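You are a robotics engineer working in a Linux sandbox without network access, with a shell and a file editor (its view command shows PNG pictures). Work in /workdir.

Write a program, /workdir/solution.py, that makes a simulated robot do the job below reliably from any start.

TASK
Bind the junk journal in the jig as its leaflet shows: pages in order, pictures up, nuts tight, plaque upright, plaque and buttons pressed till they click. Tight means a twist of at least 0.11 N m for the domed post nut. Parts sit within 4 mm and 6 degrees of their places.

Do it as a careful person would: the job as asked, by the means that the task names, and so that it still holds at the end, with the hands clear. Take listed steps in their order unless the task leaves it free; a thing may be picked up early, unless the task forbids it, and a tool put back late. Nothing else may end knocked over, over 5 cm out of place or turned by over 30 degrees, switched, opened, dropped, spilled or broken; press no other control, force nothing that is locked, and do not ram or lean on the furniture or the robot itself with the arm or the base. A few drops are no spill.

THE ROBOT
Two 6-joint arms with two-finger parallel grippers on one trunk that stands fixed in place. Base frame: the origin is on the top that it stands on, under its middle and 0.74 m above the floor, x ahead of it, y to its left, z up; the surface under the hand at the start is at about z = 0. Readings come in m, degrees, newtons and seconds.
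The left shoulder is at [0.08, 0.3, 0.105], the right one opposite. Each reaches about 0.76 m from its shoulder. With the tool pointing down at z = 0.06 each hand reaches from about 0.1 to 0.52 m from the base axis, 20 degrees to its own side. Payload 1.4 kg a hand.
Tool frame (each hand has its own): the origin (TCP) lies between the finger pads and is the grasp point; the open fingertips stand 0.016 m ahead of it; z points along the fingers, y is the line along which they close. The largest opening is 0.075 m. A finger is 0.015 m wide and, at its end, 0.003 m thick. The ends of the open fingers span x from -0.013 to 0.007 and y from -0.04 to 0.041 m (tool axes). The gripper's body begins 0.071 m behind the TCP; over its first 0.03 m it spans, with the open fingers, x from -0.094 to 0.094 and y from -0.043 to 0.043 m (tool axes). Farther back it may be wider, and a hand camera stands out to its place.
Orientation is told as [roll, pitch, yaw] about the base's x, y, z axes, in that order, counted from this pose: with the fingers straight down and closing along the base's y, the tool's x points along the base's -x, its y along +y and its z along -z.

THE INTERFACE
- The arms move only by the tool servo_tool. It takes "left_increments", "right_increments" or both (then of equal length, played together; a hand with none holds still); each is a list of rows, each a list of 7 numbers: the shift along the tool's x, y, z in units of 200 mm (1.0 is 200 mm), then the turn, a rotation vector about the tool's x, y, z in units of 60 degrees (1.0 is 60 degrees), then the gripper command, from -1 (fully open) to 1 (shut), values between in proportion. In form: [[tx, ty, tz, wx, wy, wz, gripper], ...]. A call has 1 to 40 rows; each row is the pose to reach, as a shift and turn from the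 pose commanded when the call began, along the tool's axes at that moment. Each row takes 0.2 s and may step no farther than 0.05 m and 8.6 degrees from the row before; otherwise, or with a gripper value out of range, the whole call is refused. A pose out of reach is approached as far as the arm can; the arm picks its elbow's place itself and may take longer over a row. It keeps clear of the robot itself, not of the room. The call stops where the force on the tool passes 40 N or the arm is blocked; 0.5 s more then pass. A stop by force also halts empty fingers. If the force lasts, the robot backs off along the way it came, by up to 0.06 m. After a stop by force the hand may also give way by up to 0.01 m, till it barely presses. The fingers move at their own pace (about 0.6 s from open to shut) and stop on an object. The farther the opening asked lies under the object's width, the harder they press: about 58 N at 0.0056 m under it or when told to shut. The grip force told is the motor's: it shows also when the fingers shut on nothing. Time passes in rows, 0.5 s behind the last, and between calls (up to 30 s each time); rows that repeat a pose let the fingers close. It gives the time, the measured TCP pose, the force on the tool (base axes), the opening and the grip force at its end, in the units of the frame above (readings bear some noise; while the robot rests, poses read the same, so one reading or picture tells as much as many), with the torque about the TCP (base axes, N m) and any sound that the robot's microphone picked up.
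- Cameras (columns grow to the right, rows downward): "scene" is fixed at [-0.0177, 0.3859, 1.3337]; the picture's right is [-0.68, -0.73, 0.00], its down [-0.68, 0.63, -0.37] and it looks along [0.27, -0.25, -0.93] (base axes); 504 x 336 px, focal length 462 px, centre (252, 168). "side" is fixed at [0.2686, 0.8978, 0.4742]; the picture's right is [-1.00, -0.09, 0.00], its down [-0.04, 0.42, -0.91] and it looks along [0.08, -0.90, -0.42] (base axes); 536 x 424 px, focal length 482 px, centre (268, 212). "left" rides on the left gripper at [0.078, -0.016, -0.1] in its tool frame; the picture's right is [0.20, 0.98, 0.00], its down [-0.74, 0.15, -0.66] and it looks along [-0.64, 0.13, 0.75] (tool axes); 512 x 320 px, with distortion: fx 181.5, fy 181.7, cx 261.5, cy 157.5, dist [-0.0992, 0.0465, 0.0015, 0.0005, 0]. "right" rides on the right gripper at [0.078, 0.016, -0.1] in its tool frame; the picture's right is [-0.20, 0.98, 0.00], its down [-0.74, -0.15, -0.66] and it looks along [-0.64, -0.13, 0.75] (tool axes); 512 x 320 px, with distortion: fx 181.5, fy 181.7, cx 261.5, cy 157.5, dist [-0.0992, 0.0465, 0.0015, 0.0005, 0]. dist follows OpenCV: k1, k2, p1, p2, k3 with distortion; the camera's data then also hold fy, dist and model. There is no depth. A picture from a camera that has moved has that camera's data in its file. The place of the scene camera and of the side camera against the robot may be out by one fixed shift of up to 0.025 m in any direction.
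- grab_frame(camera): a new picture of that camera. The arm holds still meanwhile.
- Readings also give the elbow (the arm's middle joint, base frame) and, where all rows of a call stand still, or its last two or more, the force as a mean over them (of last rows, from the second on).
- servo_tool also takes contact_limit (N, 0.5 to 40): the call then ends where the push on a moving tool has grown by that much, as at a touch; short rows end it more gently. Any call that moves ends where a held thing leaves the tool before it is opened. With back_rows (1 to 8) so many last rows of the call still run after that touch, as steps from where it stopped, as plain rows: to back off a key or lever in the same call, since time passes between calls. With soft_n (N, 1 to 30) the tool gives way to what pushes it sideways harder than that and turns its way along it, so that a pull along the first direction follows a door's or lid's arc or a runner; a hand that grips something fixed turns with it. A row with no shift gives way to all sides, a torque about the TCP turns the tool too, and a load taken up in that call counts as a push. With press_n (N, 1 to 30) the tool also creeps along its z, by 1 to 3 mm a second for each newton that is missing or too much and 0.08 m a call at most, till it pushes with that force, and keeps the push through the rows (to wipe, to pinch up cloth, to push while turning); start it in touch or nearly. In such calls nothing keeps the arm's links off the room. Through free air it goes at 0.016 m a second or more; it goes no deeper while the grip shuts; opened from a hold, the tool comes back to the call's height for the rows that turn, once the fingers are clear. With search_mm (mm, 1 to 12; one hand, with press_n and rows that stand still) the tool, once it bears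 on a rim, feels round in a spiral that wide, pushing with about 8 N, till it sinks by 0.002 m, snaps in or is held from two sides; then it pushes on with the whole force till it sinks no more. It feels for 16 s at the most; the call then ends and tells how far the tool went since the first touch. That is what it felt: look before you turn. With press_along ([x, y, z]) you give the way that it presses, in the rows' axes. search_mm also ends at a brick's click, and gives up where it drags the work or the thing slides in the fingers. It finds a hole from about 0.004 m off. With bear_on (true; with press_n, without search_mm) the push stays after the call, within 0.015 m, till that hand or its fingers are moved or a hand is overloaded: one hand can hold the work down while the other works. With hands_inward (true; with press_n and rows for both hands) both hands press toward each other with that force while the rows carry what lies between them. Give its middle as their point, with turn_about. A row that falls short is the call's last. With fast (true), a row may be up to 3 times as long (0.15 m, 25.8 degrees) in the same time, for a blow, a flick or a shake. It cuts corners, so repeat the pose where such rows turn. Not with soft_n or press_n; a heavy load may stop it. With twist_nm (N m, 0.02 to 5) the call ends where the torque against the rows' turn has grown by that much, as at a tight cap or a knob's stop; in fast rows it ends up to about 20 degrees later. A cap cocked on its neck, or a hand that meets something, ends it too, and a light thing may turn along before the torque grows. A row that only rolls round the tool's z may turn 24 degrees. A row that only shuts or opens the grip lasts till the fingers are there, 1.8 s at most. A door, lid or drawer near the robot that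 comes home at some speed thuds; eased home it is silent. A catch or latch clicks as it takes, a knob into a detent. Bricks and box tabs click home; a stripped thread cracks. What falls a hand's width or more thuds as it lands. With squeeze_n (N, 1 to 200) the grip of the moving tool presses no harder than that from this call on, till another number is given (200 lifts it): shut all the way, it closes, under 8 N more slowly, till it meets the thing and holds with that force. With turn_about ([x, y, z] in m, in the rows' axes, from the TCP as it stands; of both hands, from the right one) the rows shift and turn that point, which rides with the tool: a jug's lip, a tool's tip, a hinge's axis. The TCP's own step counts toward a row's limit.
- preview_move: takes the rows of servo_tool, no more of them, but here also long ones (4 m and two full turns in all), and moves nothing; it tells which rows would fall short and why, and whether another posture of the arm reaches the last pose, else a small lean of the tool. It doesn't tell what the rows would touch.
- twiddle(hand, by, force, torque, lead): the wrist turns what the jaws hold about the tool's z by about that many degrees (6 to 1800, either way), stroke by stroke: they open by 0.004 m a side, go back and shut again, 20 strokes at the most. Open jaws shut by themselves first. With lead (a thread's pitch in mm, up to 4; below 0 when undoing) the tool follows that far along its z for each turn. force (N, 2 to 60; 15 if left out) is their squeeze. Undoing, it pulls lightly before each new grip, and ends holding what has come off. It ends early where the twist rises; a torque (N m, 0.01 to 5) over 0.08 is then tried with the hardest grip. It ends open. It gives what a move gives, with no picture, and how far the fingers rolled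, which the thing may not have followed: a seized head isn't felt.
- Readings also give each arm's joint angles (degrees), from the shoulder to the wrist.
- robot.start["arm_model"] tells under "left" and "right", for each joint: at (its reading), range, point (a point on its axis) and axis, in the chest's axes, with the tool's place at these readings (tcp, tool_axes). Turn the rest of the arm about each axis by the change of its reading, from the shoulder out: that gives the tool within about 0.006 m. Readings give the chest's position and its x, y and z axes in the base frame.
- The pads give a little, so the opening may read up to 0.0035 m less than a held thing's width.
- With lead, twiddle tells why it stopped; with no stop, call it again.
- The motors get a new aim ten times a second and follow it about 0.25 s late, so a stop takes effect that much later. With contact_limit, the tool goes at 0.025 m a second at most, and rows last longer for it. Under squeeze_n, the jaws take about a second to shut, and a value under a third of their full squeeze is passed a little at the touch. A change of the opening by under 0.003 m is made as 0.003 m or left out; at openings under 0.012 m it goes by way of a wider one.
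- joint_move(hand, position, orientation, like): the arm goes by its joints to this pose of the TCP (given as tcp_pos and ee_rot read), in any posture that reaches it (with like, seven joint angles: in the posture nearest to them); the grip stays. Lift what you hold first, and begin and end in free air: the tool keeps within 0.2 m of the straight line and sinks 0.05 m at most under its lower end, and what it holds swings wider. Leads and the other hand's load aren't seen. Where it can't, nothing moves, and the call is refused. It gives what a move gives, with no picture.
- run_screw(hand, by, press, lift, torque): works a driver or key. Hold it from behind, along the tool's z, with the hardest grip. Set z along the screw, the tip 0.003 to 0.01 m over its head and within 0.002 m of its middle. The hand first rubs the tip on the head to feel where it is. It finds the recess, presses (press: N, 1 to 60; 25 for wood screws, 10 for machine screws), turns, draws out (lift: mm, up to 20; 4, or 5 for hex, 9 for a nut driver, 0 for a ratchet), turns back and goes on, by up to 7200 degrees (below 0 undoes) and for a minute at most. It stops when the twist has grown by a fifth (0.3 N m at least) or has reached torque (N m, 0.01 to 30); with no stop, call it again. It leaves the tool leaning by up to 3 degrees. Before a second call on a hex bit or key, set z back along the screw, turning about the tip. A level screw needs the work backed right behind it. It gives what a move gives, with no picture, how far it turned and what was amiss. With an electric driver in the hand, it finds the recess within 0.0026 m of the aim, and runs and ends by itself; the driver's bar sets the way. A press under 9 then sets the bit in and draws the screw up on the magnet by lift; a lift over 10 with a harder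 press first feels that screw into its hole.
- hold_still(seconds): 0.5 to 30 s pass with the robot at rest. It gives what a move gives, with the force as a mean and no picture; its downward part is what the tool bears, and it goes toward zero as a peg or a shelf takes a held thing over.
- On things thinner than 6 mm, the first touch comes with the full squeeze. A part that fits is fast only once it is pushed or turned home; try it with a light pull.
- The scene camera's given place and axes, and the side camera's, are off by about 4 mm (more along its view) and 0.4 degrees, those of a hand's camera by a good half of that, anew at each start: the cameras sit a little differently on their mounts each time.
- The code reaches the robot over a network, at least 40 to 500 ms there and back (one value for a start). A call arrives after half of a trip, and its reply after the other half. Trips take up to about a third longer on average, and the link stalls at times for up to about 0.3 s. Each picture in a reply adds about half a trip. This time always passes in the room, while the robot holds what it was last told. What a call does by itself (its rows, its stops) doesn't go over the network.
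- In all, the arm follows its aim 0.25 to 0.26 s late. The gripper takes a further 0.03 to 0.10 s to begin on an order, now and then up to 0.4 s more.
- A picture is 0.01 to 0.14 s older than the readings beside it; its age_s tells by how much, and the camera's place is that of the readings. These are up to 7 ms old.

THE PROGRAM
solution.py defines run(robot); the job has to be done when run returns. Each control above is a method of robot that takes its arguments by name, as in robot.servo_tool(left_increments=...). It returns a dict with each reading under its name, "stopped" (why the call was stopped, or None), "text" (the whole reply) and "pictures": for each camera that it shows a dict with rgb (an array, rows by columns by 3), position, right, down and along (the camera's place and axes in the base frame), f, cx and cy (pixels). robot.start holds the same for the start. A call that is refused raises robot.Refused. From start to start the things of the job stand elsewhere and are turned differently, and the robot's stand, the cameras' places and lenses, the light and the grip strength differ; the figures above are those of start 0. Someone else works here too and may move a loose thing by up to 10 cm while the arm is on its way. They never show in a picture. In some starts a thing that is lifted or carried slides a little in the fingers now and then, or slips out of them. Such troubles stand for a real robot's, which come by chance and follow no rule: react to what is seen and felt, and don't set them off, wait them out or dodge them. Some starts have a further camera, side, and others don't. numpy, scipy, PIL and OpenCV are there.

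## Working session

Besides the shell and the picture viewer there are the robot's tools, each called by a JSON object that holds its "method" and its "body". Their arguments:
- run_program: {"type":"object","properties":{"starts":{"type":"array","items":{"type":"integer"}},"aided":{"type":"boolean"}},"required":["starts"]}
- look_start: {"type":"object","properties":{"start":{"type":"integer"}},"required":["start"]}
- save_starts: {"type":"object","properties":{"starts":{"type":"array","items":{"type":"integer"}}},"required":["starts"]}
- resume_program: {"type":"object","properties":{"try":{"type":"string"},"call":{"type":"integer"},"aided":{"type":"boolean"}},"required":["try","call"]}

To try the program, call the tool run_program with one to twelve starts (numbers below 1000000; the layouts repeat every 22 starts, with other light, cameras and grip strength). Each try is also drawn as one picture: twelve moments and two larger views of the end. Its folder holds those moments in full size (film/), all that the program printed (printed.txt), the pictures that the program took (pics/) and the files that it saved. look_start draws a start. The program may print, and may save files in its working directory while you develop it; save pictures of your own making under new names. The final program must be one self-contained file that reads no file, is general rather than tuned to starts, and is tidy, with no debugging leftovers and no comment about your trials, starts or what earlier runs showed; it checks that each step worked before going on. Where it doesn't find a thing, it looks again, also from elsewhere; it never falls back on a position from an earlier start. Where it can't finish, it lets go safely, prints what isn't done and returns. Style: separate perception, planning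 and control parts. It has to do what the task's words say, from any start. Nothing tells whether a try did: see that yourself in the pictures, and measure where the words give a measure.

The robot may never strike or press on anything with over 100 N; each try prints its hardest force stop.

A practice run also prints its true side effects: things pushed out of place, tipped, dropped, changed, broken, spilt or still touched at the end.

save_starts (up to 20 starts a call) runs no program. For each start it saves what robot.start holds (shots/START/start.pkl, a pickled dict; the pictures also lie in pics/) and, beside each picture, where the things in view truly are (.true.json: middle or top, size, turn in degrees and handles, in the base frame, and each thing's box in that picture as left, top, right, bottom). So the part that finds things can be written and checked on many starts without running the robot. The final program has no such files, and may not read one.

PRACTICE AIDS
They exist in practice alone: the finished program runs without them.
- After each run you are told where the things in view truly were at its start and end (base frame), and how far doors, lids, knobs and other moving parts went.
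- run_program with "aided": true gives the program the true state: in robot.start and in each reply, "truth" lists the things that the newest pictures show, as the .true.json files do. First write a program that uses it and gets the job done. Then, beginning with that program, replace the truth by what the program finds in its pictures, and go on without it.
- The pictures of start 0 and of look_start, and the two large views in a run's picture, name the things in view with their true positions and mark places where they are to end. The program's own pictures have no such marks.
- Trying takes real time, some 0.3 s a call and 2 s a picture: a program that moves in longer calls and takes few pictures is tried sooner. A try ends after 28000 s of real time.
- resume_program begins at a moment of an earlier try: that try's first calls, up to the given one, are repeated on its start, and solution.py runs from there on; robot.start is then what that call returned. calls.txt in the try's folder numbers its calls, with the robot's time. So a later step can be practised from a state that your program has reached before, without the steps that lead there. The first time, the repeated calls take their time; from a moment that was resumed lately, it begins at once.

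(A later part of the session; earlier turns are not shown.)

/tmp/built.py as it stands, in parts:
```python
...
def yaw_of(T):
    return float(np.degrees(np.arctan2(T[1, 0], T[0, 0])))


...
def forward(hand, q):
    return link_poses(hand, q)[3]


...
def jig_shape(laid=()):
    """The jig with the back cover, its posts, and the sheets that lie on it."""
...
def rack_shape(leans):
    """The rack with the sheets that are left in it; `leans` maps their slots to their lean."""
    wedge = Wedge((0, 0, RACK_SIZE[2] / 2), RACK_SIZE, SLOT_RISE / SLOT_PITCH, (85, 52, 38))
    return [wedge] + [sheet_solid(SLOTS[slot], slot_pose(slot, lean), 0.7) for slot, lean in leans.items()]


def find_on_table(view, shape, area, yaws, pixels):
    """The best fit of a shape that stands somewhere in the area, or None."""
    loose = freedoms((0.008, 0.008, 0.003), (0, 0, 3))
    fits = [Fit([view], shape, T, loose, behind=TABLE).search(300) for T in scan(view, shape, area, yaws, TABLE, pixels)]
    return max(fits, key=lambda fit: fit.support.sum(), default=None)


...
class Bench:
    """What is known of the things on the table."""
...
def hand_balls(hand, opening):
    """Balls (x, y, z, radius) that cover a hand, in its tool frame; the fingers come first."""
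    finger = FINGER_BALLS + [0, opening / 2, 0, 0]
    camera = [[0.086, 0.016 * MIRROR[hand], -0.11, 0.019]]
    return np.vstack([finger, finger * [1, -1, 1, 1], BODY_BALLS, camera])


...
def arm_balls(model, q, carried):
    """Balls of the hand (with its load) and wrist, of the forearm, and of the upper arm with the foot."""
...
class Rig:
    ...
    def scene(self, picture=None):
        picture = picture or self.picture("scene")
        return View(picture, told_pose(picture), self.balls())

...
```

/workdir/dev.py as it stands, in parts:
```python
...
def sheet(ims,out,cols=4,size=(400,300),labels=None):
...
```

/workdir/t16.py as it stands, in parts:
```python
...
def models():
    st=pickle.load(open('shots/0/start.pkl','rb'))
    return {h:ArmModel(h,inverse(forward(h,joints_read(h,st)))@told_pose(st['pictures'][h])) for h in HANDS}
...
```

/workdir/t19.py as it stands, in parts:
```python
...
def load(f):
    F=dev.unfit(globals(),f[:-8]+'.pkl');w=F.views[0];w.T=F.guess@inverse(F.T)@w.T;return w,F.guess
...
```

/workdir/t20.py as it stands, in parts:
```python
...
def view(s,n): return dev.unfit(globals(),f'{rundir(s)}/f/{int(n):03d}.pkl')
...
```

View /workdir/v/a.png

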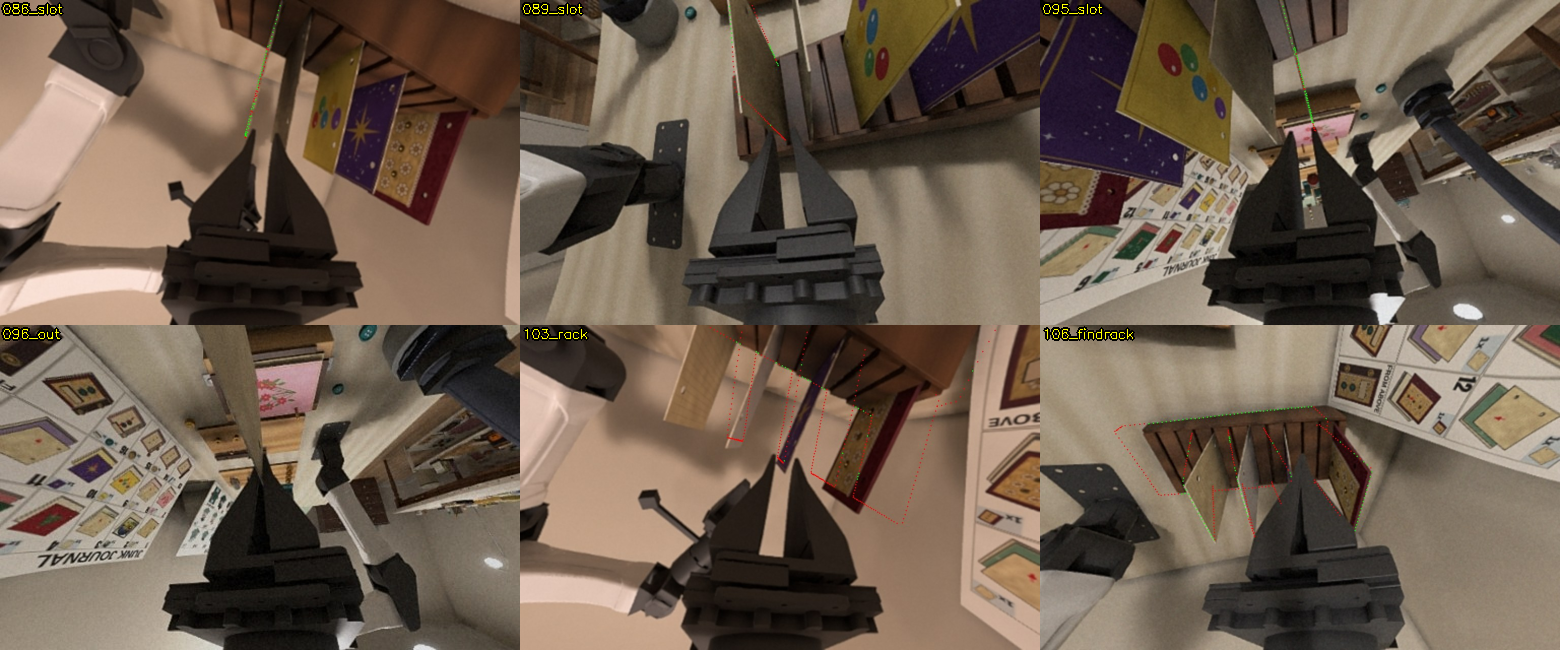

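```bash
cd /workdir && cat src/d_planning.py; sed -n '1,/^def plan_pass/p' src/e_plans.py; grep -n "^def " src/e_plans.py
```

```text
# =============================================================================
# Planning: collision model and paths
# =============================================================================

FINGER_BALLS = np.array([
    [0.000, 0.000, 0.011, 0.005], [-0.007, 0.000, 0.010, 0.005], [0.001, 0.000, -0.003, 0.006],
    [-0.014, 0.000, -0.004, 0.006], [0.000, 0.001, -0.017, 0.007], [-0.023, 0.001, -0.015, 0.007],
    [-0.002, 0.004, -0.032, 0.009], [-0.020, 0.004, -0.032, 0.009], [-0.038, 0.003, -0.029, 0.009],
    [-0.058, 0.006, -0.043, 0.011], [-0.006, 0.011, -0.051, 0.014], [-0.032, 0.011, -0.051, 0.014],
    [-0.083, 0.008, -0.051, 0.013]])
TIP_BALLS = np.array([[x, radius, z, radius] for z, radius, back in ((0.0145, 0.0015, -0.0065), (0.008, 0.002, -0.0125),
                                                                     (0.0, 0.0022, -0.019), (-0.009, 0.0025, -0.028))
                      for x in np.linspace(back, 0.007 - radius, 4)])
BODY_BALLS = np.array(
    [[x, y, -0.083, 0.019] for x in (-0.075, -0.04, -0.005) for y in (-0.024, 0.024)]
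    + [[-0.044, 0, -0.11, 0.032], [-0.044, 0, -0.14, 0.031], [-0.044, 0, -0.17, 0.033], [-0.083, 0, -0.105, 0.018],
       [0.0, 0, -0.122, 0.011], [0.027, 0, -0.12, 0.011], [0.054, 0, -0.117, 0.012]])
WRIST_BALLS = np.array([[0, 0, 0, 0.04], [0.037, 0, 0.02, 0.035], [WRIST_LINK, 0, 0.068, 0.042]])
FOREARM_BALLS = np.array([[x, 0, 0.06, 0.034] for x in np.linspace(0, 0.21, 6)] + [[0, 0, 0.02, 0.05]])
UPPER_ARM_BALLS = np.array([[0, 0, z, 0.038] for z in np.linspace(0, 0.22, 6)])
NO_BALLS = np.zeros((0, 4))


def hand_balls(hand, opening):
    """Balls (x, y, z, radius) that cover a hand, in its tool frame; the fingers come first."""
    finger = FINGER_BALLS + [0, opening / 2, 0, 0]
    camera = [[0.086, 0.016 * MIRROR[hand], -0.11, 0.019]]
    return np.vstack([finger, finger * [1, -1, 1, 1], BODY_BALLS, camera])


def fine_hand_balls(hand, *openings):
    """The same with the fingertips as slender as they are, at each of the openings."""
    fingers = np.vstack([TIP_BALLS + [0, opening / 2, 0, 0] for opening in openings])
    rest = hand_balls(hand, max(openings))
    return np.vstack([fingers, fingers * [1, -1, 1, 1], rest[rest[:, 2] < -0.01]])


def placed(T, balls):
    """Balls carried by the pose or poses T."""
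    centres = balls[:, :3] @ np.swapaxes(T[..., :3, :3], -1, -2) + T[..., None, :3, 3]
    return np.concatenate([centres, np.broadcast_to(balls[:, 3:], centres.shape[:-1] + (1,))], -1)


def ball_gap(a, b):
    """Least gap between two sets of balls, per leading index."""
    square = (a[..., :3] ** 2).sum(-1)[..., :, None] + (b[..., :3] ** 2).sum(-1)[..., None, :] \
        - 2 * a[..., :3] @ np.swapaxes(b[..., :3], -1, -2)
    return (np.sqrt(np.maximum(square, 0)) - a[..., :, None, 3] - b[..., None, :, 3]).min((-1, -2))


class Box:
    """An obstacle: pose of its middle and its half sizes."""

    def __init__(self, T, half):
        self.T, self.half = T, np.asarray(half, float)

    def gap(self, balls):
        d = np.abs((balls[..., :3] - self.T[:3, 3]) @ self.T[:3, :3]) - self.half
        outside = np.sqrt((np.maximum(d, 0) ** 2).sum(-1))
        return (outside + np.minimum(d.max(-1), 0) - balls[..., 3]).min(-1)


def arm_balls(model, q, carried):
    """Balls of the hand (with its load) and wrist, of the forearm, and of the upper arm with the foot."""
    upper, fore, wrist, tool = model.links(q)
    foot = placed(model.foot, np.array([[*arm_base(model.hand)[:2], z, 0.04] for z in (0.02, 0.06)]))
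    inner = placed(upper, UPPER_ARM_BALLS)
    inner = np.concatenate([inner, np.broadcast_to(foot, inner.shape[:-2] + foot.shape)], -2)
    return np.concatenate([placed(tool, carried), placed(wrist, WRIST_BALLS)], -2), placed(fore, FOREARM_BALLS), inner


class Space:
    """The room in which one arm moves: boxes, the other arm, and the arm itself."""

    def __init__(self, model, carried, boxes, other_balls=None):
        self.model, self.carried, self.boxes, self.other_balls = model, carried, boxes, other_balls

    def gaps(self, q):
        """Clearance (m) to each obstacle for postures q (n, 6), as an array (n, obstacles)."""
        outer, fore, inner = arm_balls(self.model, np.nan_to_num(q), self.carried)
        moving = np.concatenate([outer, fore, inner[..., 2:len(UPPER_ARM_BALLS), :]], -2)
        gaps = [box.gap(moving) for box in self.boxes]
        gaps.append(ball_gap(outer, inner) - 0.016)
        gaps.append(ball_gap(outer[..., :len(self.carried), :], fore[..., :-3, :]))
        if self.other_balls is not None:
            gaps.append(ball_gap(moving, self.other_balls))
        return np.stack(gaps, -1)

    def clearance(self, q):
        return np.where(joint_room(q) > 0, self.gaps(q).min(-1), -1.0)

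    def route(self, start, goal, margin=0.025):
        """Postures that lead from start to goal; the margin shrinks only as far as the two ends demand."""
        ends = np.array([start, goal])
        end_gaps, end_tools = self.gaps(ends) - 0.002, self.model.tool(ends)

        def free(q):
            tools = self.model.tool(q)
            need = np.full((len(q), end_gaps.shape[1]), margin)
            for gap, tool in zip(end_gaps, end_tools):
                away = np.linalg.norm(tools[:, :3, 3] - tool[:3, 3], axis=1)
                need = np.minimum(need, gap + 0.2 * np.maximum(away - 0.02, 0)[:, None])
            return (self.gaps(q) >= need).all(1) & (joint_room(q) > min(2, joint_room(ends).min() - 1))

        def leg(a, b):
            steps = int(np.abs((b - a) * [1, 1, 1, 0.7, 0.6, 0.4]).max() / 1.5) + 2
            return a + (b - a) * np.linspace(0, 1, steps)[1:, None]

        def open_between(a, b):
            q = leg(a, b)
            return free(q[len(q) // 2::6]).all() and free(q).all()

        way = [start, goal] if open_between(start, goal) else self.grow_trees(start, goal, leg, free)
        short, i = [way[0]], 0
        while i < len(way) - 1:
            i = next(j for j in range(len(way) - 1, i, -1) if j == i + 1 or open_between(way[i], way[j]))
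            short.append(way[i])
        return short

    def paced(self, way):
        """One posture for each row along the way; the rows are short where things are near."""
        q = np.vstack([way[0]] + [np.linspace(a, b, int(np.abs(b - a).max()) + 2)[1:] for a, b in zip(way, way[1:])])
        tools = self.model.tool(q)
        steps = inverse(tools[:-1]) @ tools[1:]
        shift, angle = np.linalg.norm(steps[:, :3, 3], axis=1), np.linalg.norm(rotation_vector(steps[:, :3, :3]), axis=1)
        longest = np.clip(0.6 * ndimage.minimum_filter1d(self.gaps(q[1:]).min(1), 7), 0.009, 0.045)
        cost = np.max([(shift + 0.08 * angle) / longest, shift / 0.035, np.degrees(angle) / 6,
                       np.abs(np.diff(q, axis=0)).max(1) / 9], axis=0)
        total = np.r_[0, np.cumsum(cost + 1e-9)]
        marks = np.r_[np.linspace(0, total[-1], int(total[-1]) + 2)[1:-1], total[-1] - min(0.2, total[-1] / 4), total[-1]]
        return np.stack([np.interp(marks, total, column) for column in q.T], 1)

    def grow_trees(self, start, goal, leg, free):
        """Two random trees, grown from both ends till they meet."""
        rng = np.random.default_rng(0)
        trees = [([start], [-1]), ([goal], [-1])]
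        low, high = JOINT_RANGE[:, 0] + [60, 30, 25, 5, 8, 4], JOINT_RANGE[:, 1] - [80, 40, 15, 3, 8, 4]

        def extend(tree, target):
            nodes, parents = tree
            near = int(np.argmin(np.linalg.norm((np.array(nodes) - target) * [1, 1, 1, 0.6, 0.5, 0.3], axis=1)))
            q = leg(nodes[near], target)
            good = free(q)
            count = len(q) if good.all() else int(np.argmin(good)) - 1
            if count > 0:
                nodes.append(q[count - 1])
                parents.append(near)
            return count > 0, count == len(q)

        def branch(tree):
            nodes, parents = tree
            way, i = [], len(nodes) - 1
            while i >= 0:
                way.append(nodes[i])
                i = parents[i]
            return way

        for n in range(1200):
            a, b = trees[n % 2], trees[1 - n % 2]
            centre = a[0][rng.integers(len(a[0]))] if n % 3 else start + (goal - start) * rng.random()
            spread = min(8 + n / 2, 40) * np.array([0.7, 1, 1, 1, 1, 0.8])
            if extend(a, np.clip(centre + rng.normal(size=6) * spread, low, high))[0] and extend(b, a[0][-1])[1]:
                return branch(trees[0])[::-1] + branch(trees[1])[1:]
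        raise Trouble(f"no free way for the {self.model.hand} arm")


def straight_way(model, start, T, step):
    """Postures that take the tool straight from where it is at `start` to T."""
    origin = model.tool(start)
    d = difference(origin, T)
    count = int(max(norm(d[:3]) / step, norm(d[3:]) / min(8 * step, 0.1))) + 1
    return model.joints(np.array([origin @ nudge(d * n / count) for n in range(1, count + 1)]))
# =============================================================================
# Planning: obstacles, places to look from, and holds on the sheets
# =============================================================================

SHEET_OPENING = 0.014
STAND_OFF = 0.04
SLOT_LIFT = 0.028
HAND_GAP = 0.022


def obstacles(bench, jig_top=None, open_rack=False, without_slot=None, floor=0.022, leaflet=0.19):
    """Boxes round all that stands on the table; `floor` covers the small things that lie about."""
    x, y = bench.jig[:2, 3]
    if jig_top is None:
        jig_top = max([POST_TOP + 0.006] + [part.T[2, 3] + PART_SIZES[part.kind][2] for part in bench.mounted])
    slope = turn(Y, -55)
    boxes = [Box(pose((0, 0, floor - 1)), (5, 5, 1)),
             Box(pose((0, y - 1.565, 0)), (5, 1, 5)),
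             Box(pose(), (0.05, 0.05, 0.065)),
             Box(pose((-0.1, 0, 0.5)), (0.133, 0.035, 0.5)),
             Box(pose((x + leaflet, y + 0.51, 0) + slope @ (0.17, 0, -0.05), slope), (0.17, 0.7, 0.05)),
             Box(pose((x + 0.05, y + 0.44, 0)), (0.14, 0.085, 0.05)),
             Box(pose((x, y + 0.78, 0)), (0.11, 0.19, 0.1)),
             Box(bench.jig, (*JIG_SIZE[:2] / 2, jig_top))]
    rise = turn(Y, -np.degrees(np.arctan(SLOT_RISE / SLOT_PITCH)))
    if bench.rack is None:
        return boxes + [Box(pose((x + 0.03, y - 0.25, 0)), (0.24, 0.16, 0.19))]
    boxes.append(Box(bench.rack @ pose((0, 0, RACK_SIZE[2]), rise) @ pose(-0.05 * Z), (0.147, 0.058, 0.05)))
    if open_rack:
        boxes += [Box(bench.sheet_in(slot), sheet_size(SLOTS[slot]) / 2) for slot in bench.leans if slot != without_slot]
    elif bench.leans:
        first, last = (slot_pose(slot)[:3, 3] for slot in (min(bench.leans), max(bench.leans)))
        boxes.append(Box(bench.rack @ pose((first + last) / 2, rise), (norm(last - first) / 2 + 0.022, 0.051, 0.072)))
    return boxes


def sheet_balls(name, T):
    """Balls that cover a sheet with the pose T."""
    x, y = sheet_size(name)[:2] / 2 - 0.007
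    return placed(T, np.array([(a, b, 0, 0.01) for a in np.linspace(-x, x, 7) for b in np.linspace(-y, y, 5)]))


def effort(a, b):
    """How far apart postures are, in units of about a quarter turn."""
    return np.linalg.norm((a - b) * [1, 1, 1, 0.7, 0.7, 0.5], axis=-1) / 90


def blocked(eyes, points, balls):
    """For each eye (n, 3) and point (n, k, 3): whether a ball stands between them."""
    rays, centres = points - eyes[:, None], balls[:, :3] - eyes[:, None]
    length = np.linalg.norm(rays, axis=-1, keepdims=True)
    along = rays @ centres.transpose(0, 2, 1) / length
    inside = balls[:, 3] ** 2 - (centres ** 2).sum(-1)[:, None] + along ** 2
    return ((inside > 0) & (along > 0.03) & (along < length)).any(-1)


class Sight(NamedTuple):
    """What a camera should see, and from where: within `cone` degrees of the line `towards` from the first point."""
    points: np.ndarray
    towards: np.ndarray
    cone: float
    distances: tuple


def viewpoints(space, sight, seed, margin=0.025, count=8000):
    """Postures from which the hand's camera has about that sight, and the merit of each."""
    rng, model, points, towards = np.random.default_rng(seed), space.model, sight.points, unit(sight.towards)
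    slant = rng.uniform(0, 1, count) ** 0.7 * rng.choice([1, 1, 2], count)
    tips = np.radians(np.minimum(sight.cone * slant, 100))[:, None]
    away = np.cos(tips) * towards + np.sin(tips) * unit(np.cross(towards, rng.normal(size=(count, 3))))
    distance = rng.uniform(*sight.distances, count)
    eyes = points[0] + away * distance[:, None]
    along = unit(points.mean(0) - eyes)
    across = unit(np.cross(along, rng.normal(size=(count, 3))))
    axes = np.stack([across, np.cross(along, across), along], -1)
    cameras = pose(eyes, axes @ turns(0, -rng.uniform(-5, 30, count)) @ turns(1, rng.uniform(-40, 40, count)))
    q = model.joints(cameras @ inverse(model.mount))
    merit = np.minimum(joint_room(q), 12) / 40 - 0.5 * slant ** 2 - 0.8 * np.log(distance / sight.distances[0])
    q, cameras, merit = (part[joint_room(q) > 3] for part in (q, cameras, merit))
    local = (points - cameras[:, None, :3, 3]) @ cameras[:, :3, :3]
    seen = (np.abs(local[..., :2]) < local[..., 2:] * [1.35, 0.85]).all(-1)
    seen &= ~blocked(np.zeros((len(q), 3)), local, placed(inverse(model.mount), space.carried))
    best = np.argsort(-merit - 4 * seen.mean(1) - seen[:, 0])[:500]
    q, eyes, seen, merit = q[best], cameras[best, :3, 3], seen[best], merit[best]
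    if space.other_balls is not None:
        seen &= ~blocked(eyes, np.broadcast_to(points, seen.shape + (3,)), space.other_balls)
    free = space.clearance(q) > margin
    return q[free], (merit + 4 * seen.mean(1) + seen[:, 0])[free]


def best_viewpoint(space, near, sights, shun=(), seed=0):
    """A good posture for one of the sights, near the posture `near` and unlike those in `shun`."""
    q, merit = (np.concatenate(part) for part in zip(*(viewpoints(space, sight, seed) for sight in sights)))
    if not len(q):
        raise Trouble(f"the {space.model.hand} hand finds no place to look from")
    merit = merit - 0.25 * effort(q, near)
    if len(shun):
        merit += 2 * np.minimum(effort(q[:, None], np.array(shun)).min(1), 0.6)
    return q[np.argmax(merit)]


def jig_points(bench):
    corners = np.array(list(itertools.product((-0.5, 0, 0.5), (-0.5, 0.5), (1,)))) * JIG_SIZE
    return apply(bench.jig, np.vstack([LINING * Z, corners, POSTS + POST_TOP * Z]))


def edge_hold(point, angle, side):
    """Tool pose in a sheet's frame for a pinch at `point`; the fingers come from the direction `angle`."""
    c, s = np.cos(np.radians(angle)), np.sin(np.radians(angle))
    z, x = np.array([-c, -s, 0]), side * np.array([-s, c, 0])
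    return pose((*point, 0), np.stack([x, np.cross(z, x), z], 1))


def clamped(T):
    """A measured pinch, put back into the sheet's plane, where the fingers keep it."""
    return edge_hold(T[:2, 3], np.degrees(np.arctan2(-T[1, 2], -T[0, 2])), -np.sign(T[2, 1]))


def edge_holds(name):
    """Pinches all round a sheet."""
    x, y = sheet_size(name)[:2] / 2 - 0.004
    places = [((a, side * y), side * 90) for side in (-1, 1) for a in (-0.048, -0.025, 0, 0.025, 0.04, 0.052)]
    places += [((side * x, b), 90 - side * 90) for side in (-1, 1) for b in (-0.032, 0, 0.032)]
    return np.array([edge_hold(point, outward + slant, side)
                     for point, outward in places for slant in range(-40, 41, 10) for side in (-1, 1)])


def backed(T, distance=STAND_OFF):
    return T @ pose(-distance * Z)


def ease(space, poses, enough=0.02):
    """How well the arm takes each row of poses (n, k, 4, 4): 1 is with room to spare, below 0 is not at all."""
    q = space.model.joints(poses)
    room = np.minimum(joint_room(q), (np.nan_to_num(q[..., 2]) - 25) / 2)
    result = np.minimum((room.min(1) - 2) / 12, 1)
    result[np.abs(np.diff(np.nan_to_num(q), axis=1)).max((1, 2), initial=0) > 60] = -1
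    able = result > 0
    if able.any():
        gap = space.clearance(q[able].reshape(-1, 6)).reshape(able.sum(), -1).min(1) / enough
        result[able] = np.minimum(result[able], gap) + 0.1 * np.minimum(gap, 2)
    return result


def slim(balls):
    """A hand's balls with the fingers counted as thinner, for work in which they must come near things."""
    balls = balls.copy()
    balls[:2 * len(FINGER_BALLS), 3] -= 0.007
    return balls


class Hold(NamedTuple):
    """A hand and its tool's pose in the frame of the thing that it holds."""
    hand: str
    T: np.ndarray


def post_boxes(bench):
    return [Box(bench.jig @ pose(hole), (0.002, 0.002, POST_TOP)) for hole in POSTS]


def pick_options(model, bench, slot):
    """Ways to take a sheet from the rack: merit, hold, and where the sheet leaves to, from upright in its slot."""
    name, sheet, holds = SLOTS[slot], bench.sheet_in(slot), edge_holds(SLOTS[slot])
    boxes = obstacles(bench, jig_top=stack_top(bench.laid), open_rack=True, without_slot=slot) + post_boxes(bench)
    hand, upright = slim(hand_balls(model.hand, SHEET_OPENING)), bench.rack @ upright_in(slot)
    space, lift = Space(model, hand, boxes), pose(SLOT_LIFT * X)
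    merits = ease(space, np.stack([backed(sheet @ holds), sheet @ holds], 1))
    space.carried = slim(hand_balls(model.hand, 0))
    merits = np.minimum(merits, ease(space, np.stack([upright @ holds, upright @ lift @ holds], 1), 0.008))
    exits = pose([(0.16, 0, 0), (0.12, 0.115, 0), (0.07, 0.115, 0), (0.12, -0.115, 0), (0.07, -0.115, 0)])
    halfway = pose((exits[:, :3, 3] + lift[:3, 3]) / 2)
    options = []
    for k in np.argsort(-merits)[:min(30, (merits > 0).sum())]:
        space.carried = np.vstack([slim(hand_balls(model.hand, 0)), sheet_balls(name, inverse(holds[k])) - [0, 0, 0, 0.009]])
        out = ease(space, upright @ np.stack([halfway, exits], 1) @ holds[k], 0.008)
        if out.max() > 0:
            merit = min(merits[k], out.max() + 0.2) - norm(holds[k, :3, 3])
            options.append((merit, Hold(model.hand, holds[k]), exits[np.argmax(out)]))
    return options


def over_posts(bench, name, height, tilt):
    """Pose of a sheet with its holes on the posts' lines and its underside there at that height, in the mean."""
    R = turn(Y, tilt[1]) @ turn(X, tilt[0])
    return bench.jig @ pose(POSTS.mean(0) + height * Z, R) @ pose(sheet_size(name)[2] / 2 * Z - sheet_holes(name).mean(0))


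def stagger(tilt):
    """How far each hole of a tilted sheet lies above or below their mean."""
    return abs(np.sin(np.radians(tilt[1]))) * POSTS[1, 0]


def release_height(bench, tilt):
    return max(POST_TOP - 0.007, stack_top(bench.laid) + 0.012) - stagger(tilt)


def lay_options(model, bench, name):
    """Ways to bring a sheet onto the posts: merit, hold, and the sheet's tilt about x and y."""
    x, y = sheet_size(name)[:2] / 2 - 0.004
    ways = [((along - 0.004 * side + 0.008 * np.sin(np.radians(angle - 90)), y), angle, side)
            for along in (0, 0.012) for angle in range(50, 146, 5) for side in (-1, 1)]
    ways += [((0.059, y), angle, 1) for angle in range(90, 126, 5)]
    holds = np.array([edge_hold(*way) for way in ways])
    space = Space(model, slim(hand_balls(model.hand, SHEET_OPENING)), obstacles(bench, jig_top=stack_top(bench.laid)) + post_boxes(bench))
    options = []
    for pitch in (0.0, 2.5, 5.0):
        spare = release_height(bench, (0, pitch)) - x * np.sin(np.radians(pitch)) - stack_top(bench.laid) - 0.001
        tilt = (min(10.0, np.degrees(spare / (y + 0.042))), pitch)
        low, high = (over_posts(bench, name, z, tilt) @ holds for z in (release_height(bench, tilt), POST_TOP + 0.03))
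        merits = ease(space, np.stack([high, low, backed(low, 0.03)], 1), 0.008)
        merits -= pitch / 25 + 7 * np.abs(holds[:, 0, 3]) + 0.1 * np.abs(holds[:, 0, 2])
        options += [(merit, Hold(model.hand, T), tilt) for merit, T in zip(merits, holds) if merit > -0.3 and spare >= 0]
    return options


def waiting_posture(space, bench, high):
    """A posture like `high`, swung aside so far that the jig is open to view."""
    radius = norm(space.model.tool(high)[:2, 3] - arm_base(space.model.hand)[:2])
    q = high + np.outer([1, -1], np.eye(6)[0]) * np.degrees(0.16 / radius)
    outward = -MIRROR[space.model.hand] * (space.model.tool(q)[:, 1, 3] - bench.jig[1, 3])
    return q[np.argmax(np.minimum(space.clearance(q), 0.03) + 0.05 * outward)]


def plan_push(model, bench, tool):
    """Poses over and on the stack for pushing it down between the posts, with the tool turned about as it is."""
    spot = apply(bench.jig, POSTS.mean(0))
    attitudes = np.array([turn(X, steep) @ turn(Z, swing) @ tool[:3, :3]
                          for steep in (10, 20, 30, 45, 60) for swing in (-20, -10, 0, 10, 20)])
    poses = np.stack([pose(spot + height * Z, attitudes) @ pose(-FINGER_REACH * Z)
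                      for height in (POST_TOP + 0.016, stack_top(bench.laid) + 0.002)], 1)
    space = Space(model, hand_balls(model.hand, 0), obstacles(bench, jig_top=0.0) + post_boxes(bench))
    merits = ease(space, poses, 0.015) - 0.3 * np.nan_to_num(effort(model.joints(poses[:, 0]), model.joints(tool)))
    return poses[np.argmax(merits)]


def hand_room(hold, others):
    """Gap between a hand on a sheet and the other hand at each of the other holds, also as they come and go."""
    mine = np.vstack([placed(T, hand_balls(hold.hand, 0.02)) for T in (hold.T, backed(hold.T))])
    theirs = hand_balls(other(hold.hand), 0.02)
    return np.minimum(ball_gap(placed(others, theirs), mine), ball_gap(placed(backed(others), theirs), mine))


def passes_needed(hold, wanted):
    if hold.hand == wanted.hand:
        return 2
    return 1 if hand_room(hold, wanted.T) > HAND_GAP else 3


def wear(hold, failed):
    """How many of the holds that have failed are like this one."""
    return sum(old.hand == hold.hand and apart(old.T, hold.T)[1] < 35 for old in failed)


def plan_sheet(models, bench, slot, failed=()):
    """The pick and the lay that together suit a sheet best, the pick unlike those that have failed."""
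    picks = sorted(((merit - 0.4 * wear(hold, failed), hold, way_out) for hand in HANDS
                    for merit, hold, way_out in pick_options(models[hand], bench, slot)), key=lambda o: -o[0])
    lays = sorted((o for hand in HANDS for o in lay_options(models[hand], bench, SLOTS[slot])), key=lambda o: -o[0])
    if not picks or not lays:
        raise Trouble(f"the {SLOTS[slot]} sheet is out of reach")
    best, most = None, -np.inf
    for pick, lay in itertools.product(picks, lays[:40]):
        if min(pick[0], 0.9) + lay[0] - 0.15 > most:
            merit = min(pick[0], 0.9) + lay[0] - 0.15 * passes_needed(pick[1], lay[1])
            if merit > most:
                best, most = (pick[1:], lay[1:]), merit
    return best


def next_holds(name, hold, wanted):
    """Holds for the free hand that bring the sheet one pass nearer to the wanted hold."""
    passes = passes_needed(hold, wanted)
    if passes == 1:
        return wanted.T[None]
    holds = edge_holds(name)
    room = hand_room(hold, holds)
    if passes == 2:
        room = np.minimum(room, hand_room(wanted, holds))
    return holds[room >= min(room.max(), 0.045)]


def plan_pass(models, bench, name, hold, holds, near, seed=0):
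11:def obstacles(bench, jig_top=None, open_rack=False, without_slot=None, floor=0.022, leaflet=0.19):
37:def sheet_balls(name, T):
43:def effort(a, b):
48:def blocked(eyes, points, balls):
65:def viewpoints(space, sight, seed, margin=0.025, count=8000):
91:def best_viewpoint(space, near, sights, shun=(), seed=0):
102:def jig_points(bench):
107:def edge_hold(point, angle, side):
114:def clamped(T):
119:def edge_holds(name):
128:def backed(T, distance=STAND_OFF):
132:def ease(space, poses, enough=0.02):
145:def slim(balls):
158:def post_boxes(bench):
162:def pick_options(model, bench, slot):
183:def over_posts(bench, name, height, tilt):
189:def stagger(tilt):
194:def release_height(bench, tilt):
198:def lay_options(model, bench, name):
217:def waiting_posture(space, bench, high):
225:def plan_push(model, bench, tool):
237:def hand_room(hold, others):
244:def passes_needed(hold, wanted):
250:def wear(hold, failed):
255:def plan_sheet(models, bench, slot, failed=()):
271:def next_holds(name, hold, wanted):
283:def plan_pass(models, bench, name, hold, holds, near, seed=0):
```

```bash
cd /workdir && sed -n '20,268p' src/e_plans_small.py; grep -h "risen" runs/024_start{44,47,48,49,50,51,52,53,54}/log.txt | awk '{print $NF}' | sort | uniq -c
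```

```text
def table_points(bench):
    """A grid over the table round the jig, wherever a part could lie."""
    grid = np.array(list(itertools.product(*(np.arange(low + 0.01, high - 0.01, 0.015) for low, high in SEARCH_AREA), [0.008])))
    points = apply(bench.jig, grid)
    free = points[:, 0] > 0.07
    for T, size in ((bench.jig, JIG_SIZE), (bench.rack, RACK_SIZE)):
        free &= (np.abs(apply(inverse(T), points)[:, :2]) > size[:2] / 2 + 0.008).any(1)
    for hand in HANDS:
        free &= np.linalg.norm(points[:, :2] - arm_base(hand)[:2], axis=1) > 0.06
    return points[free]


def next_patch(bench, points):
    """The patch of these points that is most worth a look, its middle first."""
    distance = np.linalg.norm(points[:, None] - points, axis=-1)
    worth = np.exp(-0.5 * (np.linalg.norm(points - bench.jig[:3, 3] - 0.06 * Y, axis=1) / 0.2) ** 2)
    best = np.argmax(np.exp(-0.5 * (distance / 0.07) ** 2) @ worth)
    near = np.argsort(distance[best])[:(distance[best] < 0.13).sum()]
    return points[near[::len(near) // 40 + 1]]


def home_box(hand):
    """The room round an arm's foot, which it can't leave to the other arm."""
    return Box(pose(arm_base(hand)), (0.13, 0.11, 0.3))


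def best_lookout(models, bench, postures, sight, seed):
    """The hand and the posture that suit a sight best; `postures` are those that the arms are in."""
    choices = []
    for hand, model in models.items():
        q, merit = viewpoints(Space(model, hand_balls(hand, 0), [*obstacles(bench), home_box(other(hand))]), sight, seed)
        merit -= 0.2 * effort(q, postures[hand]) + norm(sight.points[0, :2] - arm_base(hand)[:2])
        choices += [(merit[k], hand, q[k]) for k in np.argsort(-merit)[:1]]
    if not choices:
        raise Trouble("no hand finds a place to look from")
    return max(choices, key=lambda choice: choice[0])[1:]


def is_round(kind):
    return PART_SIZES[kind][0] == PART_SIZES[kind][1]


def seat_of(bench, kind, spot):
    """The pose that a part has when it is home over that spot of the jig."""
    below = {"washer": ["strip"], "nut": ["strip", "washer"]}.get(kind, [])
    return bench.jig @ pose(spot + (stack_top(LEAFLET_ORDER) + sum(PART_SIZES[name][2] for name in below)) * Z)


def spins(kind):
    """The turns about its own z that leave a part as it is."""
    return pose(R=turns(2, {"strip": [0, 180], "plaque": [0]}.get(kind, np.arange(0, 360, 15))))


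def part_balls(kind, T):
    """Balls that cover a part with the pose T."""
    size = np.array(PART_SIZES[kind])
    long = int(np.argmax(size))
    steps = np.linspace(-1, 1, int(size[long] / 0.021) + 1) * max(size[long] / 2 - 0.01, 0)
    return placed(T, np.array([[*(step * np.eye(3)[long] + size[2] / 2 * Z), 0.012] for step in steps]))


def part_outline(kind):
    """Points on the edges of a part, among them those that it can stand on."""
    return np.vstack([apply(solid.T, points) for solid in part_shape(kind) for points in solid.outline(np.array([9, 9, -9]), 0.001)[0]])


def hint_box(hint):
    half = {"strip": (0.072, 0.012), "plaque": (0.013, 0.027)}.get(hint.look, (0.011, 0.011))
    return Box(level(hint.T), (*half, hint.T[2, 3] + (0.009 if hint.look == "brass" else 0.003)))


def small_obstacles(bench, near, reach=0.15, spare=0.002):
    """Boxes round the low things within a hand's reach of a point, widened by `spare`, but for a part that lies there."""
    wider = np.array([spare, spare, 0])
    boxes = [Box(bench.tray, TRAY_SIZE * [0.5, 0.5, 1] + wider), Box(bench.jig, np.array([0.105, 0.011, 0.004]) + wider),
             Box(bench.jig, (*COVER_SIZE[:2] / 2, stack_top(bench.laid))), *post_boxes(bench)]
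    boxes += [Box(pose(arm_base(hand) * [1, 1, 0]), (0.037, 0.1, 0.02)) for hand in HANDS]
    boxes += [Box(part.T, np.array(PART_SIZES[part.kind]) * [0.5, 0.5, 1]) for part in bench.mounted]
    for kind, T in bench.tray_parts():
        if kind == "strip":
            boxes += [Box(level(T) @ pose(side * 0.022 * X), (0.004 + spare, 0.018, T[2, 3])) for side in (-1, 1)]
        elif norm((T[:3, 3] - near)[:2]) > 0.008:
            boxes.append(Box(level(T), (0.009, 0.009, T[2, 3] + 0.002)))
    boxes += [hint_box(hint) for hint in bench.likely_hints() if norm((hint.T[:3, 3] - near)[:2]) > 0.011]
    return [box for box in boxes if box.gap(np.array([[*near, reach]])) < 0]


def work_space(model, bench, near, width):
    """The room for a hand that works at a point with a part of that width between its fingers."""
    leaflet = max(0.205, near[0] - bench.jig[0, 3] + 0.025)
    boxes = obstacles(bench, jig_top=LINING, floor=0.0, leaflet=leaflet) + small_obstacles(bench, near)
    return Space(model, fine_hand_balls(model.hand, width, width + FINGER_ROOM), [*boxes, home_box(other(model.hand))])


def fitness(space, tools, distance=APPROACH):
    """How well the arm can work at each tool pose, coming from `distance` behind: about 1 is well, below 0 not at all."""
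    q = space.model.joints(np.stack([tools, backed(tools, distance / 3), backed(tools, distance)], 1))
    result = np.minimum((np.minimum(joint_room(q), (np.nan_to_num(q[..., 2]) - 25) / 2).min(1) - 2) / 14, 1)
    able = np.flatnonzero(result > 0)
    if len(able):
        gap = space.gaps(q[able, 0]).min(1)
        result[able] = np.where(gap > 0.0005, result[able], -1)
        able = able[gap > 0.0005]
    if len(able):
        gap = space.gaps(q[able, 1:].reshape(-1, 6)).min(1).reshape(-1, 2)
        result[able] = np.minimum(result[able], np.where(gap > 0.0005, 0.3 + gap / [0.02, 0.03], -1).min(1))
    return result


class Grasp(NamedTuple):
    """A hold on a small part, the width between the fingers, and whether the part can go home in this hold."""
    hold: Hold
    width: float
    final: bool


def pinches(kind, stance):
    """Ways to pinch a part in that stance: the tool's poses in its frame, the widths, and how sure each pinch is."""
    size, up = PART_SIZES[kind], stance[2, :3]
    if is_round(kind):
        level_line = unit(np.cross(up, Z)) if tilt_of(stance) > 1 else X
        lines = [(turn(Z, angle) @ level_line, size[0]) for angle in range(0, 360, 15)]
    else:
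        lines = [(side * np.eye(3)[axis], size[axis]) for side in (-1, 1) for axis in (0, 1) if size[axis] < 0.06]
    found, asides = [], (-0.003, 0, 0.003, *{"strip": (-0.045, 0.045), "plaque": (-0.015, 0.015)}.get(kind, ()))
    for (across, width), lean, share, aside in itertools.product(lines, LEANS, (1, 0.6, 0.2, -0.4), asides):
        if abs(across @ up) < 0.45 and (share > 0 or size[2] > 0.005) and (lean * aside <= 0 if abs(aside) < 0.01 else width < 0.03):
            along = turn(across, -lean) @ unit(across * (across @ up) - up)
            R = np.stack([np.cross(across, along), across, along], 1)
            tip = size[2] / 2 * Z + aside * unit(np.cross(across, -up)) + share * TIP_DEPTHS[kind] * along
            sureness = share - 2.5 * np.sqrt(abs(aside)) - 5 * width - abs(across @ up)
            found.append((pose(tip - FINGER_REACH * along, R), width, sureness))
    return (np.array(column) for column in zip(*found))


def release_lift(hand, hold, width):
    """How far above its seat a part must be let go, because the fingertips reach below it."""
    tips = placed(hold, fine_hand_balls(hand, width))
    return float(np.clip(0.001 - (tips[:, 2] - tips[:, 3]).min(), 0, 0.006))


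def best_seat(model, bench, kind, seat, hold, width):
    """The way round in which the arm best gets a held part home, and how well."""
    seats, lift = seat @ spins(kind), max(release_lift(model.hand, hold, width), 0.004)
    space = work_space(model, bench, seat[:3, 3], width)
    merits = fitness(space, shifted(seats, lift * Z) @ hold, POST_TOP + HOVER - seat[2, 3])
    q = model.joints(seats @ hold)
    merits += np.minimum(joint_room(q), 0) - 0.002 * np.nan_to_num(np.abs(q[:, 5]))
    return seats[np.argmax(merits)], merits.max()


def grasp_options(model, bench, kind, stance, seat):
    """Grasps of a part in that stance, and their merits, wherever it lies: the sooner it gets home, the better."""
    options, homes = [], {}
    for T, width, sureness in zip(*pinches(kind, stance)):
        lean, home = np.degrees(np.arccos(max(-1, min(-T[2, 2], 1)))), -1
        if tilt_of(stance) < 3 and (norm(T[:2, 3]) < 1e-4 and lean < 1 if kind == "nut" else lean < 31):
            way = tuple(np.r_[T[2], () if is_round(kind) else T[:2, [1, 3]].ravel()].round(3))
            if way not in homes:
                homes[way] = best_seat(model, bench, kind, seat, T, width)[1]
            home = homes[way]
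        left_over = max(lean - (45 if T[2, 0] < 0 else 28), 0)
        prospect = (1 + min(home, 0.7) if home > 0 else 0) - lean / 60 - (left_over > 20)
        options.append((sureness + prospect, Grasp(Hold(model.hand, T), width, home > 0)))
    return options


def workable(model, bench, near, places, grasps):
    """Fitness of each grasp for a part at each of the poses `places`, as an array (places, grasps)."""
    holds, widths = np.array([grasp.hold.T for grasp in grasps]), np.array([grasp.width for grasp in grasps])
    merits = np.zeros((len(places), len(grasps)))
    for width in set(widths):
        tools = (places[:, None] @ holds[widths == width]).reshape(-1, 4, 4)
        merits[:, widths == width] = fitness(work_space(model, bench, near, width), tools).reshape(len(places), -1)
    return np.where(merits > 0, np.minimum(merits, 0.7), -np.inf)


def plan_grasp(models, bench, part, seat, failed=()):
    """The best grasp of a lying part, unlike the holds that have failed."""
    choices = []
    for hand, model in models.items():
        merits, grasps = zip(*grasp_options(model, bench, part.kind, part.T, seat))
        worn = [wear(grasp.hold, failed) for grasp in grasps]
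        choices += zip(workable(model, bench, part_middle(part), part.T[None], grasps)[0] + merits - 0.7 * np.array(worn), grasps)
    merit, grasp = max(choices, key=lambda choice: choice[0])
    if merit == -np.inf:
        raise Trouble(f"no hand can take the {part.kind} where it lies")
    return grasp


def free_spots(bench, kind, near, count=10):
    """Places on the table, well apart, that have room for a part and are handy to the arms."""
    points = table_points(bench) * [1, 1, 0]
    boxes = obstacles(bench)[1:] + small_obstacles(bench, bench.jig[:3, 3], reach=1.0)
    room = np.min([box.gap(np.c_[points, np.zeros(len(points))][:, None]) for box in boxes], 0) - max(PART_SIZES[kind]) / 2
    reach = np.min([np.abs(np.linalg.norm(points[:, :2] - arm_base(hand)[:2], axis=1) - 0.28) for hand in HANDS], 0)
    worth = 25 * np.minimum(room, 0.03) - 3 * reach - np.linalg.norm(points - near, axis=1)
    spots = []
    for k in np.argsort(-worth):
        if len(spots) < count and room[k] > 0.004 and all(norm(points[k] - spot) > 0.03 for _, spot in spots):
            spots.append((worth[k], points[k]))
    return spots


def plan_set_down(models, bench, part, grasp, seat):
    """The pose at which to let a part go on the table, upright if that can be, so that it can be taken better."""
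    (hand, hold), kind, yaws = grasp.hold, part.kind, turns(2, np.arange(0, 360, 15))
    middle, outline = PART_SIZES[kind][2] / 2 * Z, part_outline(kind)

    def standing(spot, attitudes):
        return pose(spot - (attitudes @ (outline - middle).T)[:, 2].min(1)[:, None] * Z, attitudes) @ pose(-middle)

    for stance, tips in ((np.eye(3), np.arange(-20, 21, 5)), (part.T[:3, :3], np.zeros(1))):
        later = {}
        for taker, model in models.items():
            options = sorted(grasp_options(model, bench, kind, pose(R=stance), seat), key=lambda option: option[0])
            later[taker] = list(zip(*{option[1].hold.T[:3, :3].round(2).tobytes(): option for option in options}.values()))
        best, most = None, -np.inf
        for worth, spot in free_spots(bench, kind, part.T[:3, 3]):
            rests = shifted(standing(spot, yaws @ stance), 0.004 * Z)
            outlook = np.max([(workable(models[taker], bench, spot, rests, [grasps[k] for k in top]) + np.array(merits)[top]).max(1)
                              for taker, (merits, grasps) in later.items() for top in [np.argsort(merits)[::-1][:24]]], 0)
            for tip in tips:
                places = standing(spot, yaws @ stance @ turn(hold[:3, 1], tip))
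                drop = max(0.001 - Box(pose(-Z), (9, 9, 1)).gap(placed(places[0] @ hold, fine_hand_balls(hand, grasp.width))), 0)
                if drop < 0.005:
                    places = shifted(places, drop * Z)
                    merits = workable(models[hand], bench, spot, places, [grasp])[:, 0] + outlook + worth - 100 * drop - abs(tip) / 30
                    if merits.max() > most:
                        best, most = places[np.argmax(merits)], merits.max()
        if best is not None:
            return best
    raise Trouble(f"there is no place to set the {kind} down")


def plan_put_away(space, bench, load):
    """A posture in which a hand has its load low over a free part of the table."""
    spots = table_points(bench)[::3] * [1, 1, 0]
    tools = pose(spots, Rotation.random(len(spots) * 40, random_state=0).as_matrix().reshape(40, -1, 3, 3)).reshape(-1, 4, 4)
    balls = placed(tools, space.carried)
    tools[:, 2, 3] += 0.027 - (balls[..., 2] - balls[..., 3]).min(1)
    q, height = space.model.joints(tools), placed(tools, load)[..., 2].max(1)
    for k in np.argsort(np.where(joint_room(q) > 3, height, np.inf))[:300]:
        if space.clearance(q[k, None])[0] > 0.004:
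            return q[k]
    raise Trouble("there is no free place on the table")

    372 0
     18 1
      1 2
      1 3
      1 4
      1 5
      1 6
      1 7
```

{"method": "save_starts", "body": {"starts": [46,100,101,102,103,104,105,106,107,108,109,110,111,112,113,114,115,116,117,118]}}

```text
shots/46: start.pkl, pics/000_scene.true.json, pics/000_right.true.json, pics/000_left.true.json, pics/000_side.true.json
shots/100: start.pkl, pics/000_scene.true.json, pics/000_right.true.json, pics/000_left.true.json, pics/000_side.true.json
shots/101: start.pkl, pics/000_scene.true.json, pics/000_right.true.json, pics/000_left.true.json, pics/000_side.true.json
shots/102: start.pkl, pics/000_scene.true.json, pics/000_right.true.json, pics/000_left.true.json, pics/000_side.true.json
shots/103: start.pkl, pics/000_scene.true.json, pics/000_right.true.json, pics/000_left.true.json, pics/000_side.true.json
shots/104: start.pkl, pics/000_scene.true.json, pics/000_right.true.json, pics/000_left.true.json, pics/000_side.true.json
shots/105: start.pkl, pics/000_scene.true.json, pics/000_right.true.json, pics/000_left.true.json, pics/000_side.true.json
shots/106: start.pkl, pics/000_scene.true.json, pics/000_right.true.json, pics/000_left.true.json, pics/000_side.true.json
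shots/107: start.pkl, pics/000_scene.true.json, pics/000_right.true.json, pics/000_left.true.json, pics/000_side.true.json
shots/108: start.pkl, pics/000_scene.true.json, pics/000_right.true.json, pics/000_left.true.json, pics/000_side.true.json
shots/109: start.pkl, pics/000_scene.true.json, pics/000_right.true.json, pics/000_left.true.json, pics/000_side.true.json
shots/110: start.pkl, pics/000_scene.true.json, pics/000_right.true.json, pics/000_left.true.json, pics/000_side.true.json
shots/111: start.pkl, pics/000_scene.true.json, pics/000_right.true.json, pics/000_left.true.json, pics/000_side.true.json
shots/112: start.pkl, pics/000_scene.true.json, pics/000_right.true.json, pics/000_left.true.json, pics/000_side.true.json
shots/113: start.pkl, pics/000_scene.true.json, pics/000_right.true.json, pics/000_left.true.json, pics/000_side.true.json
shots/114: start.pkl, pics/000_scene.true.json, pics/000_right.true.json, pics/000_left.true.json, pics/000_side.true.json
shots/115: start.pkl, pics/000_scene.true.json, pics/000_right.true.json, pics/000_left.true.json, pics/000_side.true.json
start 116: the simulator could not run this start; take another
shots/117: start.pkl, pics/000_scene.true.json, pics/000_right.true.json, pics/000_left.true.json, pics/000_side.true.json
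shots/118: start.pkl, pics/000_scene.true.json, pics/000_right.true.json, pics/000_left.true.json, pics/000_side.true.json
```

```bash
cd /workdir; grep -l "rocks 7" runs/024_start*/log.txt; for s in 44 47 48 49 50 51 52 53 54; do grep -B9 -A3 "rocks 7" runs/024_start$s/log.txt | grep -v move | cut -c1-120; done; cat > t42.py <<'E'
import sys,pickle,json,dev,numpy as np,cv2
G={'DEV':{}};dev.load(G);globals().update(G)
class R:
    def __init__(s,st): s.start=st
ims=[];lab=[]
for s in map(int,sys.argv[1:]):
    try: st=pickle.load(open(f'shots/{s}/start.pkl','rb'))
    except Exception: continue
    rig=Rig(R(st));view=rig.scene(st['pictures']['scene'])
    jig=find_on_table(view, jig_shape(), ((0.15, 0.45), (-0.36, 0.24)), [0], 3);b=Bench(jig.T);x,y=jig.T[:2,3]
    rack=find_on_table(view, rack_shape(b.leans), ((x - 0.1, x + 0.19), (y - 0.3, y - 0.16)), range(-30, 31, 6), 6)
    print(s,s%22,'cam',view.eye.round(2),'jig',jig.T[:2,3].round(3),f'{jig.match:.2f}/{len(jig.offsets)}','rack',(rack.T-jig.T)[:2,3].round(3),round(yaw_of(rack.T)),f'{rack.match:.2f}/{len(rack.offsets)}',st['left_tcp_pos'],st['right_tcp_pos'])
    ims.append(view.rgb[...,::-1].astype(np.uint8));lab.append(s)
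dev.sheet(ims,'v/a.png',5,(320,214),lab)
for q in RESTS[16:20]: print(q,forward('left',q)[:3,3],np.vstack(arm_balls(rig.models['left'],q,hand_balls('left',.075))[:2])[:,2].min())
E
python t42.py 46 $(seq 100 118)
```

```text
runs/024_start44/log.txt
runs/024_start45/log.txt
[526 1244s c38] risen 0.020 rocks 3
[527 1247s c38] risen 0.018 rocks 4
[528 1250s c38] risen 0.021 rocks 5
[529 1253s c38] risen 0.021 rocks 6
[530 1256s c38] risen 0.024 rocks 7
[532 1259s c38] #124 out
46 2 cam [-0.11  0.61  0.82] jig [ 0.496 -0.262] 0.14/229 rack [-0.009 -0.201] -30 0.07/123 [0.3944, 0.2955, 0.1238] [0.3963, -0.2953, 0.1241]
100 12 cam [ 0.04 -0.13  0.97] jig [0.27  0.088] 0.48/289 rack [ 0.042 -0.24 ] 1 0.51/374 [0.3912, 0.2958, 0.1277] [0.397, -0.2956, 0.1289]
101 13 cam [-0.   -0.04  1.01] jig [0.322 0.033] 0.47/315 rack [-0.059 -0.204] 5 0.51/460 [0.3978, 0.2951, 0.1116] [0.3973, -0.2957, 0.1245]
102 14 cam [ 0.1  -0.06  1.08] jig [ 0.322 -0.169] 0.51/388 rack [ 0.016 -0.264] 17 0.64/519 [0.3929, 0.2958, 0.1228] [0.1912, -0.6224, 0.13]
103 15 cam [0.01 0.1  1.03] jig [ 0.324 -0.278] 0.44/278 rack [ 0.019 -0.255] 2 0.50/343 [0.3969, 0.295, 0.1245] [0.1606, -0.5414, 0.1267]
104 16 cam [0.06 0.06 0.99] jig [0.333 0.043] 0.53/316 rack [-0.019 -0.194] -18 0.45/519 [0.3973, 0.2954, 0.125] [0.3009, -0.2965, 0.1275]
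105 17 cam [0.08 0.4  1.01] jig [0.317 0.128] 0.43/274 rack [-0.032 -0.281] -2 0.68/480 [0.3968, 0.2953, 0.1207] [0.3969, -0.2954, 0.1244]
106 18 cam [ 0.42 -0.31  1.34] jig [0.337 0.155] 0.50/339 rack [-0.026 -0.246] 3 0.44/491 [0.3983, 0.2956, 0.1161] [0.397, -0.2956, 0.1244]
107 19 cam [-0.03 -0.2   1.36] jig [0.316 0.044] 0.48/333 rack [-0.024 -0.207] -5 0.52/522 [0.3973, 0.2957, 0.1246] [0.3971, -0.2957, 0.127]
108 20 cam [-0.07 -0.06  0.98] jig [0.283 0.096] 0.41/343 rack [ 0.043 -0.257] 16 0.44/500 [0.3965, 0.2953, 0.1208] [0.3962, -0.2958, 0.1241]
109 21 cam [ 0.32 -0.09  1.04] jig [0.327 0.128] 0.49/325 rack [-0.061 -0.279] 7 0.41/594 [0.3969, 0.2954, 0.1211] [0.3969, -0.295, 0.1244]
110 0 cam [ 0.32 -0.03  1.05] jig [0.317 0.151] 0.51/358 rack [ 0.043 -0.26 ] 1 0.42/604 [0.3958, 0.2955, 0.1211] [0.3973, -0.296, 0.1245]
111 1 cam [ 0.02 -0.07  1.01] jig [0.233 0.033] 0.46/371 rack [ 0.12  -0.258] 7 0.37/532 [0.3967, 0.2955, 0.1295] [0.2923, -0.3737, 0.133]
112 2 cam [0.06 0.39 1.01] jig [0.324 0.13 ] 0.37/282 rack [-0.005 -0.274] -1 0.56/423 [0.3938, 0.2957, 0.1237] [0.3964, -0.2952, 0.124]
113 3 cam [0.1  0.23 1.04] jig [0.317 0.146] 0.51/365 rack [-0.008 -0.288] 18 0.64/533 [0.3974, 0.2948, 0.1114] [0.3982, -0.2954, 0.1247]
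114 4 cam [ 0.01 -0.11  0.98] jig [0.263 0.085] 0.46/335 rack [ 0.055 -0.252] -25 0.36/492 [0.3969, 0.2953, 0.1274] [0.3039, -0.2962, 0.128]
115 5 cam [ 0.1  -0.04  1.03] jig [0.344 0.144] 0.46/282 rack [-0.032 -0.262] 20 0.48/480 [0.3967, 0.2954, 0.1213] [0.3971, -0.2957, 0.1244]
117 7 cam [0.06 0.11 1.04] jig [ 0.324 -0.284] 0.50/295 rack [-0.008 -0.233] 11 0.58/390 [0.3966, 0.2954, 0.1209] [0.1895, -0.6271, 0.1225]
118 8 cam [ 0.17 -0.2   1.  ] jig [0.322 0.15 ] 0.51/324 rack [ 0.007 -0.237] 21 0.51/564 [0.3972, 0.2956, 0.1228] [0.3973, -0.2953, 0.1244]
[  0. -20. 100.  65.  90.   0.] [0.3223 0.3    0.2327] 0.22370276387176952
[  0. -45. 115.  75.  90.   0.] [0.2048 0.3    0.2099] 0.20084432587035114
[  0. -35.  85.  80.  90.   0.] [0.2334 0.3    0.3366] 0.329527567602141
[  0. -60. 130.  50.  90.   0.] [0.2471 0.3    0.219 ] 0.19949318986996645
```

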